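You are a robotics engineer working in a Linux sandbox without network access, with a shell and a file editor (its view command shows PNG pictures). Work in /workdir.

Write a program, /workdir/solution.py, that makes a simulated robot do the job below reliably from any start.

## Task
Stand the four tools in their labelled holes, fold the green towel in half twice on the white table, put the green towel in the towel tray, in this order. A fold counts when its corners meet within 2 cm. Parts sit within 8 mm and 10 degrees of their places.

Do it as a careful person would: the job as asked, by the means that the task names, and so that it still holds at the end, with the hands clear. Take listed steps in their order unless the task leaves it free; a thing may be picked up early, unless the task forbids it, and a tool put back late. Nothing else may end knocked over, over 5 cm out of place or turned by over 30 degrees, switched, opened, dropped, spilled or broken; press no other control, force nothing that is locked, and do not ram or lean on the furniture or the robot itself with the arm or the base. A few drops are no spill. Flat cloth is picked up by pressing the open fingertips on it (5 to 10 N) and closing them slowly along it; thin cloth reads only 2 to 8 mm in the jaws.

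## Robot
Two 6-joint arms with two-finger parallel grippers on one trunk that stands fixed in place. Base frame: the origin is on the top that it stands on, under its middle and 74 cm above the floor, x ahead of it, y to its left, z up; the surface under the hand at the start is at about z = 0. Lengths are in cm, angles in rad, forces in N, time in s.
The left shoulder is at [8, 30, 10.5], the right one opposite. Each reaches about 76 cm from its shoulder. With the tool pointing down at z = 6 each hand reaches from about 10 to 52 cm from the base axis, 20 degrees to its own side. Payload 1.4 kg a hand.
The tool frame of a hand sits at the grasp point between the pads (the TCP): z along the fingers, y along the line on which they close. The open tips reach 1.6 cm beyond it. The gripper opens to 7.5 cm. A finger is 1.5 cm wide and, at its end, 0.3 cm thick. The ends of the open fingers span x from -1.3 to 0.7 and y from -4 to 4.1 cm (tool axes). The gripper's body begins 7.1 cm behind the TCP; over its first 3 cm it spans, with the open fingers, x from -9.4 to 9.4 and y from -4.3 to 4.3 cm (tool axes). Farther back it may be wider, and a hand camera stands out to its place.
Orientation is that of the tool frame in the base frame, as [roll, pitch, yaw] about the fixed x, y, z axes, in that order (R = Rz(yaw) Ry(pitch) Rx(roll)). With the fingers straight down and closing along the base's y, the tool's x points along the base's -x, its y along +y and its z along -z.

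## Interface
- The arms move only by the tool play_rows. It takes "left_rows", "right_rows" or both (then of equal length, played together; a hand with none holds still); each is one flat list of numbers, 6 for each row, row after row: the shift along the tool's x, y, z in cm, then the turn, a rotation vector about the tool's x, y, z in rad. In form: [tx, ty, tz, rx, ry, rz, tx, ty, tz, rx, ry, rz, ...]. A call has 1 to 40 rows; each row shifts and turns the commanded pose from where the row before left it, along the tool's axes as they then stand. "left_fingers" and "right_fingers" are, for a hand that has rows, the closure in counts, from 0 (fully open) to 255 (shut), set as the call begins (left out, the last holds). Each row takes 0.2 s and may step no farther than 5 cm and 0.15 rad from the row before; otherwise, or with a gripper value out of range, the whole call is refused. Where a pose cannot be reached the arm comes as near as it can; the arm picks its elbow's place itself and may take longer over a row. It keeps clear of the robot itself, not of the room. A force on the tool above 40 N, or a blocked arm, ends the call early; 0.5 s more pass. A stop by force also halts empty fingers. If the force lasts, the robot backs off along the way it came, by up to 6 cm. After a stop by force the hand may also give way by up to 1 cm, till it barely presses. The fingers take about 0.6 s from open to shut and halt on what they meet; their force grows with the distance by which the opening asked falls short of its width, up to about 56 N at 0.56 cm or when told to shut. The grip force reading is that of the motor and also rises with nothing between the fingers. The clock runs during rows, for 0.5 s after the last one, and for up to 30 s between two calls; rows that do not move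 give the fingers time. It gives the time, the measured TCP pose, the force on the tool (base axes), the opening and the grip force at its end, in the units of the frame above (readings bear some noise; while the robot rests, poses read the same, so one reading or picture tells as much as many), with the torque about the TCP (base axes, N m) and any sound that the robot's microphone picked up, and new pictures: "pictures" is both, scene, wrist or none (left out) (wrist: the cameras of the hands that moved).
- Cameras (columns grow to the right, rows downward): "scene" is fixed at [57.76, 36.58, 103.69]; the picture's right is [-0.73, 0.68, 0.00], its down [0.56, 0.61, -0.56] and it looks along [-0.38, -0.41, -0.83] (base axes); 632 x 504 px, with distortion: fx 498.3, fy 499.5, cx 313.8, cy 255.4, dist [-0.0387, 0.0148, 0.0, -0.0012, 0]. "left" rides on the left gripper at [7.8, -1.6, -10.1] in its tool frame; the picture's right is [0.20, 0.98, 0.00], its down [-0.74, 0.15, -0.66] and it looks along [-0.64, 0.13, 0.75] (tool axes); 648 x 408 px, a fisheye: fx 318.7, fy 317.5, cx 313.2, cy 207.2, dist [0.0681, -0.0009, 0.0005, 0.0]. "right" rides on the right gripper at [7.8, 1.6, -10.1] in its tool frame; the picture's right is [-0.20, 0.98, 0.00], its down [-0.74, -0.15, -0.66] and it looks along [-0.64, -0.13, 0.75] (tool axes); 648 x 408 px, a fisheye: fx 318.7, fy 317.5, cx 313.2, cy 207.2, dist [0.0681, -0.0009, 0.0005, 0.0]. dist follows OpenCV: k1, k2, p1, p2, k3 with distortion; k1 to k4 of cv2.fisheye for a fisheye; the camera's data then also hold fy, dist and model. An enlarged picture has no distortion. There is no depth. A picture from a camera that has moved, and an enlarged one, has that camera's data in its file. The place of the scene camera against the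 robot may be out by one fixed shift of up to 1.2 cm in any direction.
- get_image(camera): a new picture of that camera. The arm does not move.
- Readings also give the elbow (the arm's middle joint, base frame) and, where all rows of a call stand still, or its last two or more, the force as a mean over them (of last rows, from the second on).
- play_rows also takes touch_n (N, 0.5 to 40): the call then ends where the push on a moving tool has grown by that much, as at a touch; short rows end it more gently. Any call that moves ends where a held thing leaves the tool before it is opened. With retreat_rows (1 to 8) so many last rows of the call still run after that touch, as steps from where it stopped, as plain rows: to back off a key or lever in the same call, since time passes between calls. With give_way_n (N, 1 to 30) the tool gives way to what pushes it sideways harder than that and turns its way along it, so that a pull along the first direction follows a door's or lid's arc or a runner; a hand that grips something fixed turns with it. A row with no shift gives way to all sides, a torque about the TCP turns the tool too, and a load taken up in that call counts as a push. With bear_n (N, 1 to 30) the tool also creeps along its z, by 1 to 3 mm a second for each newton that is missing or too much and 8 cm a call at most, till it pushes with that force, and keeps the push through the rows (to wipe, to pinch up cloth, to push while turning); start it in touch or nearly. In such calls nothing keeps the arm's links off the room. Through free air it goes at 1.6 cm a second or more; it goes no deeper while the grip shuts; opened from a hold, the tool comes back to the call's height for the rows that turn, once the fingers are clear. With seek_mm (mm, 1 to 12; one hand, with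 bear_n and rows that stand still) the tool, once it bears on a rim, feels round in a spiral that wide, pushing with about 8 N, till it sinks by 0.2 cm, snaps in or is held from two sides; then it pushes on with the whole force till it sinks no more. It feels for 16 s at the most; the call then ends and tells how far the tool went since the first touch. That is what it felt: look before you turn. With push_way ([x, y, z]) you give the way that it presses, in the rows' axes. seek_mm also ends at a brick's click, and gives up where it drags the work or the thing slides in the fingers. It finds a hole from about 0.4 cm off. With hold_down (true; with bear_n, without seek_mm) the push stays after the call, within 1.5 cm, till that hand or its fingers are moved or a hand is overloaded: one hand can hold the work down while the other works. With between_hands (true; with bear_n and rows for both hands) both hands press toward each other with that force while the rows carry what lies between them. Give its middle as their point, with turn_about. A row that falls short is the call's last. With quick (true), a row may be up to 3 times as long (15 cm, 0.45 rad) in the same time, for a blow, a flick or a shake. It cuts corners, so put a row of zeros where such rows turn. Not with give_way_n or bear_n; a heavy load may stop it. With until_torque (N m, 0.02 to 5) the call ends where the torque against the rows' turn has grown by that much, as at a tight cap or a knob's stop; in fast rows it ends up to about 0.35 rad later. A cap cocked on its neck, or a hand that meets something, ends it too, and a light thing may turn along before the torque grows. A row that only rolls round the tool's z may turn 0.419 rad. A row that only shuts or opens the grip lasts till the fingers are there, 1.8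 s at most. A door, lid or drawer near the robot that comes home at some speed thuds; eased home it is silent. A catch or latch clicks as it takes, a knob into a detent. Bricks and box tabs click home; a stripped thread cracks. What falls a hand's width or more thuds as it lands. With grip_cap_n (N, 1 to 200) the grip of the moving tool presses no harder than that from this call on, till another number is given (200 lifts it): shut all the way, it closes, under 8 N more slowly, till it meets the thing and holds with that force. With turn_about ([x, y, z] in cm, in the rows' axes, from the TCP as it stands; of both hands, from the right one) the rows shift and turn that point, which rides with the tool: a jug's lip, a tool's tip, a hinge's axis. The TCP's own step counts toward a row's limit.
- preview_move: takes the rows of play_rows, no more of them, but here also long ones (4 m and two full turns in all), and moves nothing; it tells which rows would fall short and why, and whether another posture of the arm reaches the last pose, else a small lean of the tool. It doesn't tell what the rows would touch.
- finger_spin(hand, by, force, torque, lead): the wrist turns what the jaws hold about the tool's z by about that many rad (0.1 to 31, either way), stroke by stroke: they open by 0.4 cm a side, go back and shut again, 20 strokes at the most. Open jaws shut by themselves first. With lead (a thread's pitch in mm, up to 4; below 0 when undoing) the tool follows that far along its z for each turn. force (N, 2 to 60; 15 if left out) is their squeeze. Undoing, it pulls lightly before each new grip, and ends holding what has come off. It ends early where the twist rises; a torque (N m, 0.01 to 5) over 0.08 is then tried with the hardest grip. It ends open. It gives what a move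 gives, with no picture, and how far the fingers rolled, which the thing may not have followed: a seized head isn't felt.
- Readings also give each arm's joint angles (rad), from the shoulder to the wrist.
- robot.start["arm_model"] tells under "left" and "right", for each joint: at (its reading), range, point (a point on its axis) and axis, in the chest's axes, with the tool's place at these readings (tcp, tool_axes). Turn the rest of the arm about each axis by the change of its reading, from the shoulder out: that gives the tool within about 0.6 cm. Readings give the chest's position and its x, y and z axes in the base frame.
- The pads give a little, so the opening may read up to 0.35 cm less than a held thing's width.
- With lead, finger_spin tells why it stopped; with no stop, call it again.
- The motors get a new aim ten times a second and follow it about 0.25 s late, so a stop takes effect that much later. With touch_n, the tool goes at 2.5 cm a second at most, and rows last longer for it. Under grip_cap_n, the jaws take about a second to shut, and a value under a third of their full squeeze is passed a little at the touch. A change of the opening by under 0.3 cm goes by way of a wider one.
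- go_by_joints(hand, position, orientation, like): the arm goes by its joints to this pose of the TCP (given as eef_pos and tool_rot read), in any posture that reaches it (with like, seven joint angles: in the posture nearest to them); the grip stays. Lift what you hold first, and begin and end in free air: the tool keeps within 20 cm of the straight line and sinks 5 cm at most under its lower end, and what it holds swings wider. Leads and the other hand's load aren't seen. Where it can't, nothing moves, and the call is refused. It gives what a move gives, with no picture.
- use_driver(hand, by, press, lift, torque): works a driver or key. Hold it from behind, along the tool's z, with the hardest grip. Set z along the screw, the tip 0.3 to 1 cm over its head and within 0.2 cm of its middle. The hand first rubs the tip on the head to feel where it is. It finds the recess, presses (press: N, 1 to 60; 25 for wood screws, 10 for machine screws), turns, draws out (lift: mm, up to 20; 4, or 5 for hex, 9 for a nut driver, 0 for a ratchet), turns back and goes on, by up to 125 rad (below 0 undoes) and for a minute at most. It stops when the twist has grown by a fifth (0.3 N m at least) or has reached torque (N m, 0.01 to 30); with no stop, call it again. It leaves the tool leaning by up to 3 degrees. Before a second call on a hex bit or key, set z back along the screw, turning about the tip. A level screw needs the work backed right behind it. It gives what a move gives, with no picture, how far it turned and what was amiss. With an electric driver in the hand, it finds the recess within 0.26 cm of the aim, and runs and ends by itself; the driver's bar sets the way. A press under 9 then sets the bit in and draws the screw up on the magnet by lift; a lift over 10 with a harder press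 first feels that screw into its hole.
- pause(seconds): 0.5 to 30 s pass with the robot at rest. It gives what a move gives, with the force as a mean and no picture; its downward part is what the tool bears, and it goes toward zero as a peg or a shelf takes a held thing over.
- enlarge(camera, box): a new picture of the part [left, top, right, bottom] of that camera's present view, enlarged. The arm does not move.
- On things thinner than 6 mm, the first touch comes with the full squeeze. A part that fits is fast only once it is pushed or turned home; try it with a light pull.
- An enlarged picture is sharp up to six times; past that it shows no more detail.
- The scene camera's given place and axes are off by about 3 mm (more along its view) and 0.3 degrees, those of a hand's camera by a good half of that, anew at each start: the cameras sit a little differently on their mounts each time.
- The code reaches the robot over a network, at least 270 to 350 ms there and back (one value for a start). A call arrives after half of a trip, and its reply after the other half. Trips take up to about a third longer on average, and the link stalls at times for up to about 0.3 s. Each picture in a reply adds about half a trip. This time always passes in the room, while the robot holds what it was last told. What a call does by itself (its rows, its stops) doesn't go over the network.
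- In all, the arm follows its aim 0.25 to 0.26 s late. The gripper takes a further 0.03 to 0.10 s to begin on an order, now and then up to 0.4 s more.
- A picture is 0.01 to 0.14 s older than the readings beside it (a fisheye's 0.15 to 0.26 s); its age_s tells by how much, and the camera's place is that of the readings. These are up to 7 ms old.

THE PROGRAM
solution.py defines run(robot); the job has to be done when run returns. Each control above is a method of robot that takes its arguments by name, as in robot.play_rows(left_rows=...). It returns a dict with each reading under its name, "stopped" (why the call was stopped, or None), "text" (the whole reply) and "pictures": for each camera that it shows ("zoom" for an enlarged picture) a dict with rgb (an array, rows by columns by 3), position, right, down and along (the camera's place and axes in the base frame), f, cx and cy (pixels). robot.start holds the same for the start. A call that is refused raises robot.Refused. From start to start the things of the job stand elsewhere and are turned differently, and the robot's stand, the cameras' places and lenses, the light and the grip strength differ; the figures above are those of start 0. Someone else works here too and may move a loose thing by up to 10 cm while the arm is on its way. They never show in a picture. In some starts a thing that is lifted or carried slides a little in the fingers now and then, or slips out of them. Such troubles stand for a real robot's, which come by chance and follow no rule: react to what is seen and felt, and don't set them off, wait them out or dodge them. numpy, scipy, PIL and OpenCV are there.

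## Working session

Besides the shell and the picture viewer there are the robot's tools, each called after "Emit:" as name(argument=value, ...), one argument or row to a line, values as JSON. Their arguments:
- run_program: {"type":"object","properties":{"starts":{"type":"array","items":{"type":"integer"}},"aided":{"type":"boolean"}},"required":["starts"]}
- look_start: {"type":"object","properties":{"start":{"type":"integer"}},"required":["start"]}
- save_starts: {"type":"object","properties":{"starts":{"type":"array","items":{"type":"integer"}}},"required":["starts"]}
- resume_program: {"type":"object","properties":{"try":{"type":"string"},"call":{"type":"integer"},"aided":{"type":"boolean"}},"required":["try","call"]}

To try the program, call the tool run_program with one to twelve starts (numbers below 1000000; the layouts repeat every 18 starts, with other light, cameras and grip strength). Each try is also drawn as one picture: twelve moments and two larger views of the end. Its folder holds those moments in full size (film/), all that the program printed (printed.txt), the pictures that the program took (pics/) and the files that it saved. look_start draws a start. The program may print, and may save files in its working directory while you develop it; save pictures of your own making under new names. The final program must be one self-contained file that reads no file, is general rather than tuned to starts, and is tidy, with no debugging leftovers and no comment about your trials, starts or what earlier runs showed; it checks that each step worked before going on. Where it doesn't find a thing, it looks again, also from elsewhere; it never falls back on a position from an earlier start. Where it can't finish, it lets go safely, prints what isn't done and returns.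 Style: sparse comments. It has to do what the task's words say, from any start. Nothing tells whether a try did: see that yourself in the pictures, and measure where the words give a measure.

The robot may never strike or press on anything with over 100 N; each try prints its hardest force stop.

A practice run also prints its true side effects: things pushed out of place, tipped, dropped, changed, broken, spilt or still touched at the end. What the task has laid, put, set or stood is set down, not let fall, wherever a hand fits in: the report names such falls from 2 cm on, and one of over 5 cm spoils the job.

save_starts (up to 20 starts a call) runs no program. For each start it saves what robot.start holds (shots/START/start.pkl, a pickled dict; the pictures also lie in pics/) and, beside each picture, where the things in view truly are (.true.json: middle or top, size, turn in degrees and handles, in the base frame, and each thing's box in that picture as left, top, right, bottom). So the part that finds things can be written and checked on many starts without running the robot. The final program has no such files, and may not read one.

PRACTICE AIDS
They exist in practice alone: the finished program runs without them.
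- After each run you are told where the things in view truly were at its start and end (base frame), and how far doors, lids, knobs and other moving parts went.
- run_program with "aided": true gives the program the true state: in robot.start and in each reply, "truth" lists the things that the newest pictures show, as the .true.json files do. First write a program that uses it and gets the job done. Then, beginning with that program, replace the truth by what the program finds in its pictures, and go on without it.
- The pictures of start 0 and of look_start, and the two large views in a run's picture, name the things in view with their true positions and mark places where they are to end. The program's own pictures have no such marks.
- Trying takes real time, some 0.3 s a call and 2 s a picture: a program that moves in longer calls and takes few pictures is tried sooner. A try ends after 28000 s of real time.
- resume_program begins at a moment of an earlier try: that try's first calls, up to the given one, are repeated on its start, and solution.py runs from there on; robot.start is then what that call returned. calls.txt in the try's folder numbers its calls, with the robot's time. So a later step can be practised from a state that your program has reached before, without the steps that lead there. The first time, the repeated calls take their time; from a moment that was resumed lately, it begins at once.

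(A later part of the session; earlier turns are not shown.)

Emit:
run_program(
  starts=[125,126,127,128,129,130,131,132,133,134,135,136],
)

```text
start 125: the program ran to its end; ended at 970 s after 409 calls; force stops 0; side effects: none; picture: runs/073_start125/film.png
truly, at the start (base frame, cm): plate cleaner bottle middle [31.2, -25.8, 5.8], turned 72.0 degrees; bed glue tube middle [25.0, -35.5, 4.6], turned 62.0 degrees; nozzle needle tube middle [30.0, -38.6, 3.7], turned 63.0 degrees; nozzle brush middle [27.7, -53.5, 1.0], turned -52.0 degrees; green towel middle [26.6, -9.2, 1.6], its own corners [[21.3, -13.7, 0.1], [30.3, -19.5, 1.0], [28.5, 3.7, 0.1], [23.9, 1.1, 0.1]], 24% lying open; white table top [15.5, -14.0, 0.0], turned -90.0 degrees; tray top [27.1, 19.1, 0.4], turned 98.0 degrees; red motor plug middle [35.3, 43.8, 0.6], turned -180.0 degrees; towel tray middle [27.1, 19.1, 1.3], turned 98.0 degrees; blue motor plug middle [40.0, 48.8, 0.6], turned -180.0 degrees; green motor plug middle [25.9, 44.8, 0.6], turned -180.0 degrees; yellow motor plug middle [30.6, 49.8, 0.6], turned -180.0 degrees
truly, at the end (base frame, cm): plate cleaner bottle middle [15.6, -53.2, 6.2], turned -10.0 degrees; bed glue tube middle [15.6, -48.3, 5.0], turned 11.0 degrees; nozzle needle tube middle [15.5, -43.8, 4.1], turned 13.0 degrees; nozzle brush middle [15.5, -39.2, 6.9], turned -17.0 degrees; green towel middle [29.4, 19.9, 0.9], its own corners [[40.2, 16.4, 0.9], [39.9, 15.1, 0.8], [40.5, 16.9, 0.5], [40.6, 17.3, 0.6]], 27% lying open; white table top [15.5, -14.0, 0.0], turned -90.0 degrees; tray top [27.5, 18.3, 0.4], turned 97.0 degrees; towel tray middle [27.5, 18.3, 1.3], turned 97.0 degrees; green motor plug middle [25.9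, 44.8, 0.6], turned -180.0 degrees; red motor plug middle [35.3, 43.8, 0.6], turned -180.0 degrees; yellow motor plug middle [30.6, 49.8, 0.6], turned -180.0 degrees; wiring chart middle [-3.4, 66.0, 13.3], turned 90.0 degrees
Trying again: stopped in row 13 (right hand): the held thing left the tool

start 126: the program ran to its end; ended at 871 s after 367 calls; force stops 0; side effects: none; picture: runs/073_start126/film.png
truly, at the start (base frame, cm): plate cleaner bottle middle [26.2, -31.0, 5.8], turned 92.0 degrees; bed glue tube middle [40.9, -28.5, 4.6], turned 108.0 degrees; nozzle needle tube middle [36.2, -41.9, 3.7], turned 69.0 degrees; nozzle brush middle [39.9, -46.7, 1.0], turned -95.0 degrees; green towel middle [26.6, -9.2, 1.6], its own corners [[21.3, -13.7, 0.1], [30.3, -19.5, 1.0], [28.5, 3.7, 0.1], [23.9, 1.1, 0.1]], 24% lying open; white table top [15.5, -14.0, 0.0], turned -90.0 degrees; tray top [28.4, 19.9, 0.4], turned 96.0 degrees; towel tray middle [28.4, 19.9, 1.3], turned 96.0 degrees; red motor plug middle [35.3, 43.8, 0.6], turned -180.0 degrees; blue motor plug middle [40.0, 48.8, 0.6], turned -180.0 degrees; green motor plug middle [25.9, 44.8, 0.6], turned -180.0 degrees; yellow motor plug middle [30.6, 49.8, 0.6], turned -180.0 degrees
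truly, at the end (base frame, cm): plate cleaner bottle middle [15.5, -53.3, 6.2], turned 22.0 degrees; bed glue tube middle [15.4, -48.4, 5.0], turned 38.0 degrees; nozzle needle tube middle [15.6, -43.8, 4.1], turned 19.0 degrees; nozzle brush middle [15.5, -39.3, 6.9], turned -18.0 degrees; green towel middle [28.3, 17.9, 0.8], its own corners [[38.8, 12.7, 1.3], [38.5, 12.7, 0.5], [38.3, 12.8, 1.5], [38.7, 12.9, 1.4]], 26% lying open; white table top [15.5, -14.0, 0.0], turned -90.0 degrees; tray top [28.5, 19.6, 0.4], turned 96.0 degrees; towel tray middle [28.5, 19.6, 1.3], turned 96.0 degrees; green motor plug middle [25.9, 44.8, 0.6], turned -180.0 degrees; red motor plug middle [35.3, 43.8, 0.6], turned -180.0 degrees; yellow motor plug middle [30.6, 49.8, 0.6], turned -180.0 degrees; wiring chart middle [-3.4, 66.0, 13.3], turned 90.0 degrees

start 127: the program ran to its end; ended at 1191 s after 501 calls; force stops 0; side effects: none; picture: runs/073_start127/film.png
truly, at the start (base frame, cm): plate cleaner bottle middle [26.2, -37.7, 5.8], turned 55.0 degrees; bed glue tube middle [36.1, -43.5, 4.6], turned 63.0 degrees; nozzle needle tube middle [34.8, -34.1, 3.7], turned 107.0 degrees; nozzle brush middle [30.2, -56.7, 1.0], turned -65.0 degrees; green towel middle [26.6, -9.2, 1.6], its own corners [[21.3, -13.7, 0.1], [30.3, -19.5, 1.0], [28.5, 3.7, 0.1], [23.9, 1.1, 0.1]], 24% lying open; white table top [15.5, -14.0, 0.0], turned -90.0 degrees; tray top [28.8, 22.7, 0.4], turned 92.0 degrees; towel tray middle [28.8, 22.7, 1.3], turned 92.0 degrees; red motor plug middle [35.3, 43.8, 0.6], turned -180.0 degrees; blue motor plug middle [40.0, 48.8, 0.6], turned -180.0 degrees; green motor plug middle [25.9, 44.8, 0.6], turned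 -180.0 degrees; yellow motor plug middle [30.6, 49.8, 0.6], turned -180.0 degrees
truly, at the end (base frame, cm): plate cleaner bottle middle [15.5, -53.4, 6.2], turned 7.0 degrees; bed glue tube middle [15.6, -48.4, 5.0], turned 23.0 degrees; nozzle needle tube middle [15.6, -43.9, 4.1], turned 47.0 degrees; nozzle brush middle [15.6, -39.4, 6.9], turned -20.0 degrees; green towel middle [30.4, 21.2, 0.8], its own corners [[39.9, 14.6, 1.5], [40.1, 14.8, 1.4], [40.0, 14.6, 0.7], [38.8, 16.0, 0.5]], 26% lying open; white table top [15.5, -14.0, 0.0], turned -90.0 degrees; tray top [29.2, 22.0, 0.4], turned 92.0 degrees; towel tray middle [29.2, 22.0, 1.3], turned 92.0 degrees; green motor plug middle [25.9, 44.8, 0.6], turned -180.0 degrees; red motor plug middle [35.3, 43.8, 0.6], turned -180.0 degrees; yellow motor plug middle [30.6, 49.8, 0.6], turned -180.0 degrees; blue motor plug middle [40.0, 48.8, 0.6], turned -180.0 degrees; wiring chart middle [-3.4, 66.0, 13.3], turned 90.0 degrees

start 128: the program ran to its end; ended at 2999 s after 1267 calls; force stops 0; side effects: none; picture: runs/073_start128/film.png
truly, at the start (base frame, cm): plate cleaner bottle middle [38.5, -26.3, 5.8], turned 109.0 degrees; bed glue tube middle [33.1, -35.1, 4.6], turned 111.0 degrees; nozzle needle tube middle [38.6, -40.3, 3.7], turned 83.0 degrees; nozzle brush middle [32.1, -53.7, 1.0], turned -82.0 degrees; green towel middle [26.6, -9.2, 1.6], its own corners [[21.3, -13.7, 0.1], [30.3, -19.5, 1.0], [28.5, 3.7, 0.1], [23.9, 1.1, 0.1]], 24% lying open; white table top [15.5, -14.0, 0.0], turned -90.0 degrees; tray top [31.0, 21.3, 0.4], turned 87.0 degrees; towel tray middle [31.0, 21.3, 1.3], turned 87.0 degrees; red motor plug middle [35.3, 43.8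, 0.6], turned -180.0 degrees; blue motor plug middle [40.0, 48.8, 0.6], turned -180.0 degrees; green motor plug middle [25.9, 44.8, 0.6], turned -180.0 degrees; yellow motor plug middle [30.6, 49.8, 0.6], turned -180.0 degrees
truly, at the end (base frame, cm): plate cleaner bottle middle [15.6, -53.3, 6.2], turned 39.0 degrees; bed glue tube middle [15.4, -48.4, 5.0], turned 61.0 degrees; nozzle needle tube middle [15.6, -43.9, 4.1], turned 34.0 degrees; nozzle brush middle [15.6, -39.4, 6.9], turned -19.0 degrees; green towel middle [31.0, 21.6, 0.8], its own corners [[40.2, 14.6, 0.5], [40.7, 15.1, 1.1], [40.3, 15.3, 1.1], [40.3, 15.1, 1.8]], 26% lying open; white table top [15.5, -14.0, 0.0], turned -90.0 degrees; tray top [31.0, 21.3, 0.4], turned 87.0 degrees; green motor plug middle [25.9, 44.8, 0.6], turned -180.0 degrees; red motor plug middle [35.3, 43.8, 0.6], turned -180.0 degrees; towel tray middle [31.0, 21.3, 1.3], turned 87.0 degrees; wiring chart middle [-3.4, 66.0, 13.3], turned 90.0 degrees
Trying again: the right hand does not hold the towel
Trying again: the towel did not come to lie at the table's edge

start 129: the program ran to its end; ended at 1950 s after 792 calls; force stops 0; side effects: none; picture: runs/073_start129/film.png
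truly, at the start (base frame, cm): plate cleaner bottle middle [37.3, -34.4, 5.8], turned 69.0 degrees; bed glue tube middle [30.6, -31.3, 4.6], turned 106.0 degrees; nozzle needle tube middle [33.7, -40.3, 3.7], turned 119.0 degrees; nozzle brush middle [27.8, -55.7, 1.0], turned -99.0 degrees; green towel middle [26.6, -9.2, 1.6], its own corners [[21.3, -13.7, 0.1], [30.3, -19.5, 1.0], [28.5, 3.7, 0.1], [23.9, 1.1, 0.1]], 24% lying open; white table top [15.5, -14.0, 0.0], turned -90.0 degrees; tray top [28.2, 20.7, 0.4], turned 83.0 degrees; towel tray middle [28.2, 20.7, 1.3], turned 83.0 degrees; red motor plug middle [35.3, 43.8, 0.6], turned -180.0 degrees; blue motor plug middle [40.0, 48.8, 0.6], turned -180.0 degrees; green motor plug middle [25.9, 44.8, 0.6], turned -180.0 degrees; yellow motor plug middle [30.6, 49.8, 0.6], turned -180.0 degrees
truly, at the end (base frame, cm): plate cleaner bottle middle [15.5, -53.2, 6.2], turned 8.0 degrees; bed glue tube middle [15.6, -48.5, 5.0], turned 48.0 degrees; nozzle needle tube middle [15.6, -43.8, 4.1], turned 76.0 degrees; nozzle brush middle [15.5, -39.4, 6.9], turned -19.0 degrees; green towel middle [24.1, -20.6, 1.0], its own corners [[26.7, -42.1, 0.1], [24.6, -39.3, 0.1], [16.4, -3.9, 0.3], [29.4, -5.1, 0.6]], 31% lying open; white table top [15.5, -14.0, 0.0], turned -90.0 degrees; tray top [28.2, 20.7, 0.4], turned 83.0 degrees; towel tray middle [28.2, 20.7, 1.3], turned 83.0 degrees; wiring chart middle [-3.4, 66.0, 13.3], turned 90.0 degrees
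Trying again: out of the left hand's reach
Trying again: the layers of the towel's free end are not flush
Trying again: the towel is no longer as it was
Trying again: the towel is no longer as it was
Trying again: the towel is no longer as it was
Trying again: the towel is no longer as it was
Trying again: the towel is no longer as it was
Trying again: the towel is no longer as it was
Trying again: the towel is no longer as it was
Trying again: the towel is no longer as it was
Trying again: the towel is no longer as it was
Trying again: the towel is no longer as it was
Trying again: the towel is no longer as it was
Trying again: the towel is no longer as it was
Not done: the towel is not folded twice
Not done: the folded towel is not in the tray

start 130: the program ran to its end; ended at 1230 s after 539 calls; force stops 0; side effects: none; picture: runs/073_start130/film.png
truly, at the start (base frame, cm): plate cleaner bottle middle [26.1, -28.1, 5.8], turned 116.0 degrees; bed glue tube middle [33.8, -38.1, 4.6], turned 105.0 degrees; nozzle needle tube middle [26.3, -47.2, 3.7], turned 93.0 degrees; nozzle brush middle [32.8, -53.0, 1.0], turned -110.0 degrees; green towel middle [26.6, -9.2, 1.6], its own corners [[21.3, -13.7, 0.1], [30.3, -19.5, 1.0], [28.5, 3.7, 0.1], [23.9, 1.1, 0.1]], 24% lying open; white table top [15.5, -14.0, 0.0], turned -90.0 degrees; tray top [30.0, 16.4, 0.4], turned 87.0 degrees; red motor plug middle [35.3, 43.8, 0.6], turned -180.0 degrees; towel tray middle [30.0, 16.4, 1.3], turned 87.0 degrees; blue motor plug middle [40.0, 48.8, 0.6], turned -180.0 degrees; green motor plug middle [25.9, 44.8, 0.6], turned -180.0 degrees; yellow motor plug middle [30.6, 49.8, 0.6], turned -180.0 degrees
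truly, at the end (base frame, cm): plate cleaner bottle middle [15.5, -53.3, 6.2], turned 46.0 degrees; bed glue tube middle [15.5, -48.5, 5.0], turned 54.0 degrees; nozzle needle tube middle [15.6, -43.8, 4.1], turned 63.0 degrees; nozzle brush middle [15.5, -39.4, 6.9], turned -18.0 degrees; green towel middle [30.3, 15.3, 1.1], its own corners [[39.0, 8.2, 0.7], [38.9, 8.3, 0.9], [39.2, 8.6, 0.9], [39.1, 8.4, 1.3]], 25% lying open; white table top [15.5, -14.0, 0.0], turned -90.0 degrees; tray top [30.1, 16.2, 0.4], turned 87.0 degrees; green motor plug middle [25.9, 44.8, 0.6], turned -180.0 degrees; towel tray middle [30.1, 16.2, 1.3], turned 87.0 degrees; red motor plug middle [35.3, 43.8, 0.6], turned -180.0 degrees; yellow motor plug middle [30.6, 49.8, 0.6], turned -180.0 degrees; blue motor plug middle [40.0, 48.8, 0.6], turned -180.0 degrees; wiring chart middle [-3.4, 66.0, 13.3], turned 90.0 degrees
Trying again: the towel did not come to lie at the table's edge

start 131: the program ran to its end; ended at 1032 s after 499 calls; force stops 0; side effects: none; picture: runs/073_start131/film.png
truly, at the start (base frame, cm): plate cleaner bottle middle [28.3, -34.4, 5.8], turned 105.0 degrees; bed glue tube middle [26.8, -28.8, 4.6], turned 83.0 degrees; nozzle needle tube middle [25.1, -40.9, 3.7], turned 64.0 degrees; nozzle brush middle [40.3, -41.1, 1.0], turned -110.0 degrees; green towel middle [26.6, -9.2, 1.6], its own corners [[21.3, -13.7, 0.1], [30.3, -19.5, 1.0], [28.5, 3.7, 0.1], [23.9, 1.1, 0.1]], 24% lying open; white table top [15.5, -14.0, 0.0], turned -90.0 degrees; tray top [32.7, 21.3, 0.4], turned 97.0 degrees; towel tray middle [32.7, 21.3, 1.3], turned 97.0 degrees; red motor plug middle [35.3, 43.8, 0.6], turned -180.0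 degrees; blue motor plug middle [40.0, 48.8, 0.6], turned -180.0 degrees; green motor plug middle [25.9, 44.8, 0.6], turned -180.0 degrees; yellow motor plug middle [30.6, 49.8, 0.6], turned -180.0 degrees
truly, at the end (base frame, cm): plate cleaner bottle middle [31.7, -37.0, 1.8], turned -7.0 degrees; bed glue tube middle [15.6, -48.3, 5.0], turned 12.0 degrees; nozzle needle tube middle [15.5, -44.0, 4.1], turned 154.0 degrees; nozzle brush middle [15.6, -39.3, 6.9], turned -18.0 degrees; green towel middle [26.5, -9.1, 1.6], its own corners [[21.2, -13.8, 0.1], [29.9, -19.4, 1.6], [28.5, 3.7, 0.1], [23.9, 1.1, 0.1]], 23% lying open; white table top [15.5, -14.0, 0.0], turned -90.0 degrees; tray top [32.7, 21.3, 0.4], turned 97.0 degrees; towel tray middle [32.7, 21.3, 1.3], turned 97.0 degrees; red motor plug middle [35.3, 43.8, 0.6], turned -180.0 degrees; blue motor plug middle [40.0, 48.8, 0.6], turned -180.0 degrees; green motor plug middle [25.9, 44.8, 0.6], turned -180.0 degrees; yellow motor plug middle [30.6, 49.8, 0.6], turned -180.0 degrees
Trying again: the plate cleaner does not go into its hole
Trying again: the plate cleaner does not go into its hole
Trying again: the plate cleaner is no longer where it was
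Trying again: the plate cleaner does not go into its hole
Giving up: stopped in row 3 (right hand): the arm was blocked
Not done: the plate cleaner is not in its hole
Not done: the towel is not folded twice
Not done: the folded towel is not in the tray

start 132: the program ran to its end; ended at 1677 s after 716 calls; force stops 0; side effects: none; picture: runs/073_start132/film.png
truly, at the start (base frame, cm): plate cleaner bottle middle [28.0, -38.0, 5.8], turned 69.0 degrees; bed glue tube middle [23.9, -26.7, 4.6], turned 115.0 degrees; nozzle needle tube middle [29.0, -44.7, 3.7], turned 59.0 degrees; nozzle brush middle [36.1, -51.3, 1.0], turned -88.0 degrees; green towel middle [26.6, -9.2, 1.6], its own corners [[21.3, -13.7, 0.1], [30.3, -19.5, 1.0], [28.5, 3.7, 0.1], [23.9, 1.1, 0.1]], 24% lying open; white table top [15.5, -14.0, 0.0], turned -90.0 degrees; tray top [32.5, 20.6, 0.4], turned 94.0 degrees; towel tray middle [32.5, 20.6, 1.3], turned 94.0 degrees; red motor plug middle [35.3, 43.8, 0.6], turned -180.0 degrees; blue motor plug middle [40.0, 48.8, 0.6], turned -180.0 degrees; green motor plug middle [25.9, 44.8, 0.6], turned -180.0 degrees; yellow motor plug middle [30.6, 49.8, 0.6], turned -180.0 degrees
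truly, at the end (base frame, cm): plate cleaner bottle middle [15.6, -53.3, 6.2], turned 19.0 degrees; bed glue tube middle [15.6, -48.4, 5.0], turned 39.0 degrees; nozzle needle tube middle [15.5, -43.9, 4.1], turned 29.0 degrees; nozzle brush middle [15.5, -39.2, 6.9], turned -17.0 degrees; green towel middle [34.0, 18.5, 0.9], its own corners [[43.3, 12.5, 0.7], [43.4, 12.4, 0.9], [43.4, 11.7, 0.9], [43.0, 11.5, 1.3]], 26% lying open; white table top [15.5, -14.0, 0.0], turned -90.0 degrees; tray top [33.1, 19.1, 0.4], turned 92.0 degrees; green motor plug middle [25.9, 44.8, 0.6], turned -180.0 degrees; towel tray middle [33.1, 19.1, 1.3], turned 92.0 degrees; red motor plug middle [35.3, 43.8, 0.6], turned -180.0 degrees; yellow motor plug middle [30.6, 49.8, 0.6], turned -180.0 degrees; blue motor plug middle [40.0, 48.8, 0.6], turned -180.0 degrees; wiring chart middle [-3.4, 66.0, 13.3], turned 90.0 degrees
Trying again: the right hand does not hold the towel

start 133: the program ran to its end; ended at 1406 s after 602 calls; force stops 0; side effects: none; picture: runs/073_start133/film.png
truly, at the start (base frame, cm): plate cleaner bottle middle [37.5, -31.1, 5.8], turned 72.0 degrees; bed glue tube middle [24.8, -28.8, 4.6], turned 71.0 degrees; nozzle needle tube middle [24.6, -46.6, 3.7], turned 96.0 degrees; nozzle brush middle [40.6, -48.8, 1.0], turned -93.0 degrees; green towel middle [26.6, -9.2, 1.6], its own corners [[21.3, -13.7, 0.1], [30.3, -19.5, 1.0], [28.5, 3.7, 0.1], [23.9, 1.1, 0.1]], 24% lying open; white table top [15.5, -14.0, 0.0], turned -90.0 degrees; tray top [27.2, 21.5, 0.4], turned 97.0 degrees; towel tray middle [27.2, 21.5, 1.3], turned 97.0 degrees; red motor plug middle [35.3, 43.8, 0.6], turned -180.0 degrees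; blue motor plug middle [40.0, 48.8, 0.6], turned -180.0 degrees; green motor plug middle [25.9, 44.8, 0.6], turned -180.0 degrees; yellow motor plug middle [30.6, 49.8, 0.6], turned -180.0 degrees
truly, at the end (base frame, cm): plate cleaner bottle middle [15.5, -53.3, 6.2], turned 2.0 degrees; bed glue tube middle [15.4, -48.4, 5.0], turned 1.0 degrees; nozzle needle tube middle [15.4, -43.8, 4.1], turned 66.0 degrees; nozzle brush middle [15.6, -39.3, 6.9], turned -21.0 degrees; green towel middle [26.4, 21.2, 0.8], its own corners [[36.6, 16.1, 1.1], [36.5, 16.1, 1.4], [36.8, 15.9, 0.8], [37.2, 16.0, 1.1]], 26% lying open; white table top [15.5, -14.0, 0.0], turned -90.0 degrees; tray top [27.2, 21.5, 0.4], turned 97.0 degrees; towel tray middle [27.2, 21.5, 1.3], turned 97.0 degrees; green motor plug middle [25.9, 44.8, 0.6], turned -180.0 degrees; red motor plug middle [35.3, 43.8, 0.6], turned -180.0 degrees; wiring chart middle [-3.4, 66.0, 13.3], turned 90.0 degrees
Trying again: the right hand does not hold the towel

start 134: the program ran to its end; ended at 2591 s after 1091 calls; force stops 0; side effects: none; picture: runs/073_start134/film.png
truly, at the start (base frame, cm): plate cleaner bottle middle [37.6, -27.2, 5.8], turned 119.0 degrees; bed glue tube middle [26.5, -30.3, 4.6], turned 78.0 degrees; nozzle needle tube middle [42.7, -36.2, 3.7], turned 59.0 degrees; nozzle brush middle [25.7, -58.2, 1.0], turned -77.0 degrees; green towel middle [26.6, -9.2, 1.6], its own corners [[21.3, -13.7, 0.1], [30.3, -19.5, 1.0], [28.5, 3.7, 0.1], [23.9, 1.1, 0.1]], 24% lying open; tray top [33.0, 21.9, 0.4], turned 94.0 degrees; towel tray middle [33.0, 21.9, 1.3], turned 94.0 degrees; red motor plug middle [35.3, 43.8, 0.6], turned -180.0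 degrees; blue motor plug middle [40.0, 48.8, 0.6], turned -180.0 degrees; green motor plug middle [25.9, 44.8, 0.6], turned -180.0 degrees; yellow motor plug middle [30.6, 49.8, 0.6], turned -180.0 degrees
truly, at the end (base frame, cm): plate cleaner bottle middle [15.6, -53.2, 6.2], turned 116.0 degrees; bed glue tube middle [15.5, -48.3, 5.0], turned 16.0 degrees; nozzle needle tube middle [15.4, -43.9, 4.1], turned -1.0 degrees; nozzle brush middle [15.5, -39.3, 6.9], turned -19.0 degrees; green towel middle [33.8, 20.3, 0.8], its own corners [[43.3, 13.5, 1.2], [43.5, 13.6, 1.4], [42.4, 13.1, 1.5], [42.0, 13.1, 2.6]], 27% lying open; white table top [15.5, -14.0, 0.0], turned -90.0 degrees; tray top [33.4, 21.2, 0.4], turned 93.0 degrees; towel tray middle [33.4, 21.2, 1.3], turned 93.0 degrees; green motor plug middle [25.9, 44.8, 0.6], turned -180.0 degrees; red motor plug middle [35.3, 43.8, 0.6], turned -180.0 degrees; yellow motor plug middle [30.6, 49.8, 0.6], turned -180.0 degrees; blue motor plug middle [40.0, 48.8, 0.6], turned -180.0 degrees; wiring chart middle [-3.4, 66.0, 13.3], turned 90.0 degrees
Trying again: stopped in row 10 (right hand): the held thing left the tool
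Trying again: the towel did not come to lie at the table's edge
Trying again: the towel did not come to lie at the table's edge
Trying again: the right hand does not hold the towel

start 135: the program ran to its end; ended at 817 s after 356 calls; force stops 0; side effects: none; picture: runs/073_start135/film.png
truly, at the start (base frame, cm): plate cleaner bottle middle [34.2, -31.4, 5.8], turned 68.0 degrees; bed glue tube middle [41.4, -32.8, 4.6], turned 80.0 degrees; nozzle needle tube middle [33.7, -38.6, 3.7], turned 81.0 degrees; nozzle brush middle [38.2, -50.8, 1.0], turned -93.0 degrees; green towel middle [26.6, -9.2, 1.6], its own corners [[21.3, -13.7, 0.1], [30.3, -19.5, 1.0], [28.5, 3.7, 0.1], [23.9, 1.1, 0.1]], 24% lying open; white table top [15.5, -14.0, 0.0], turned -90.0 degrees; tray top [33.7, 18.7, 0.4], turned 80.0 degrees; towel tray middle [33.7, 18.7, 1.3], turned 80.0 degrees; red motor plug middle [35.3, 43.8, 0.6], turned -180.0 degrees; blue motor plug middle [40.0, 48.8, 0.6], turned -180.0 degrees; green motor plug middle [25.9, 44.8, 0.6], turned -180.0 degrees; yellow motor plug middle [30.6, 49.8, 0.6], turned -180.0 degrees
truly, at the end (base frame, cm): plate cleaner bottle middle [15.4, -53.4, 6.2], turned -3.0 degrees; bed glue tube middle [15.4, -48.3, 5.0], turned 19.0 degrees; nozzle needle tube middle [15.5, -43.8, 4.1], turned 41.0 degrees; nozzle brush middle [15.2, -39.5, 6.9], turned -21.0 degrees; green towel middle [33.2, 18.6, 0.8], its own corners [[41.7, 11.0, 2.2], [41.1, 11.9, 0.5], [41.2, 11.0, 2.3], [41.6, 11.1, 2.2]], 26% lying open; white table top [15.5, -14.0, 0.0], turned -90.0 degrees; tray top [33.7, 18.7, 0.4], turned 80.0 degrees; green motor plug middle [25.9, 44.8, 0.6], turned -180.0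 degrees; towel tray middle [33.7, 18.7, 1.3], turned 80.0 degrees; red motor plug middle [35.3, 43.8, 0.6], turned -180.0 degrees; yellow motor plug middle [30.6, 49.8, 0.6], turned -180.0 degrees; blue motor plug middle [40.0, 48.8, 0.6], turned -180.0 degrees; wiring chart middle [-3.4, 66.0, 13.3], turned 90.0 degrees

start 136: the program ran to its end; ended at 902 s after 393 calls; force stops 0; side effects: none; picture: runs/073_start136/film.png
truly, at the start (base frame, cm): plate cleaner bottle middle [37.9, -27.9, 5.8], turned 121.0 degrees; bed glue tube middle [37.0, -39.8, 4.6], turned 82.0 degrees; nozzle needle tube middle [33.6, -35.2, 3.7], turned 78.0 degrees; nozzle brush middle [28.9, -53.0, 1.0], turned -109.0 degrees; green towel middle [26.6, -9.2, 1.6], its own corners [[21.3, -13.7, 0.1], [30.3, -19.5, 1.0], [28.5, 3.7, 0.1], [23.9, 1.1, 0.1]], 24% lying open; white table top [15.5, -14.0, 0.0], turned -90.0 degrees; tray top [31.5, 18.1, 0.4], turned 83.0 degrees; towel tray middle [31.5, 18.1, 1.3], turned 83.0 degrees; red motor plug middle [35.3, 43.8, 0.6], turned -180.0 degrees; blue motor plug middle [40.0, 48.8, 0.6], turned -180.0 degrees; green motor plug middle [25.9, 44.8, 0.6], turned -180.0 degrees; yellow motor plug middle [30.6, 49.8, 0.6], turned -180.0 degrees
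truly, at the end (base frame, cm): plate cleaner bottle middle [15.5, -53.4, 6.2], turned 49.0 degrees; bed glue tube middle [15.4, -48.4, 5.0], turned 31.0 degrees; nozzle needle tube middle [15.5, -43.8, 4.1], turned 28.0 degrees; nozzle brush middle [15.7, -39.3, 6.9], turned -20.0 degrees; green towel middle [32.8, 20.4, 0.9], its own corners [[43.0, 15.2, 0.8], [42.7, 15.0, 1.3], [42.9, 14.7, 0.6], [43.2, 15.1, 0.7]], 26% lying open; white table top [15.5, -14.0, 0.0], turned -90.0 degrees; tray top [31.5, 18.1, 0.4], turned 83.0 degrees; towel tray middle [31.5, 18.1, 1.3], turned 83.0 degrees; wiring chart middle [-3.4, 66.0, 13.3], turned 90.0 degrees
```

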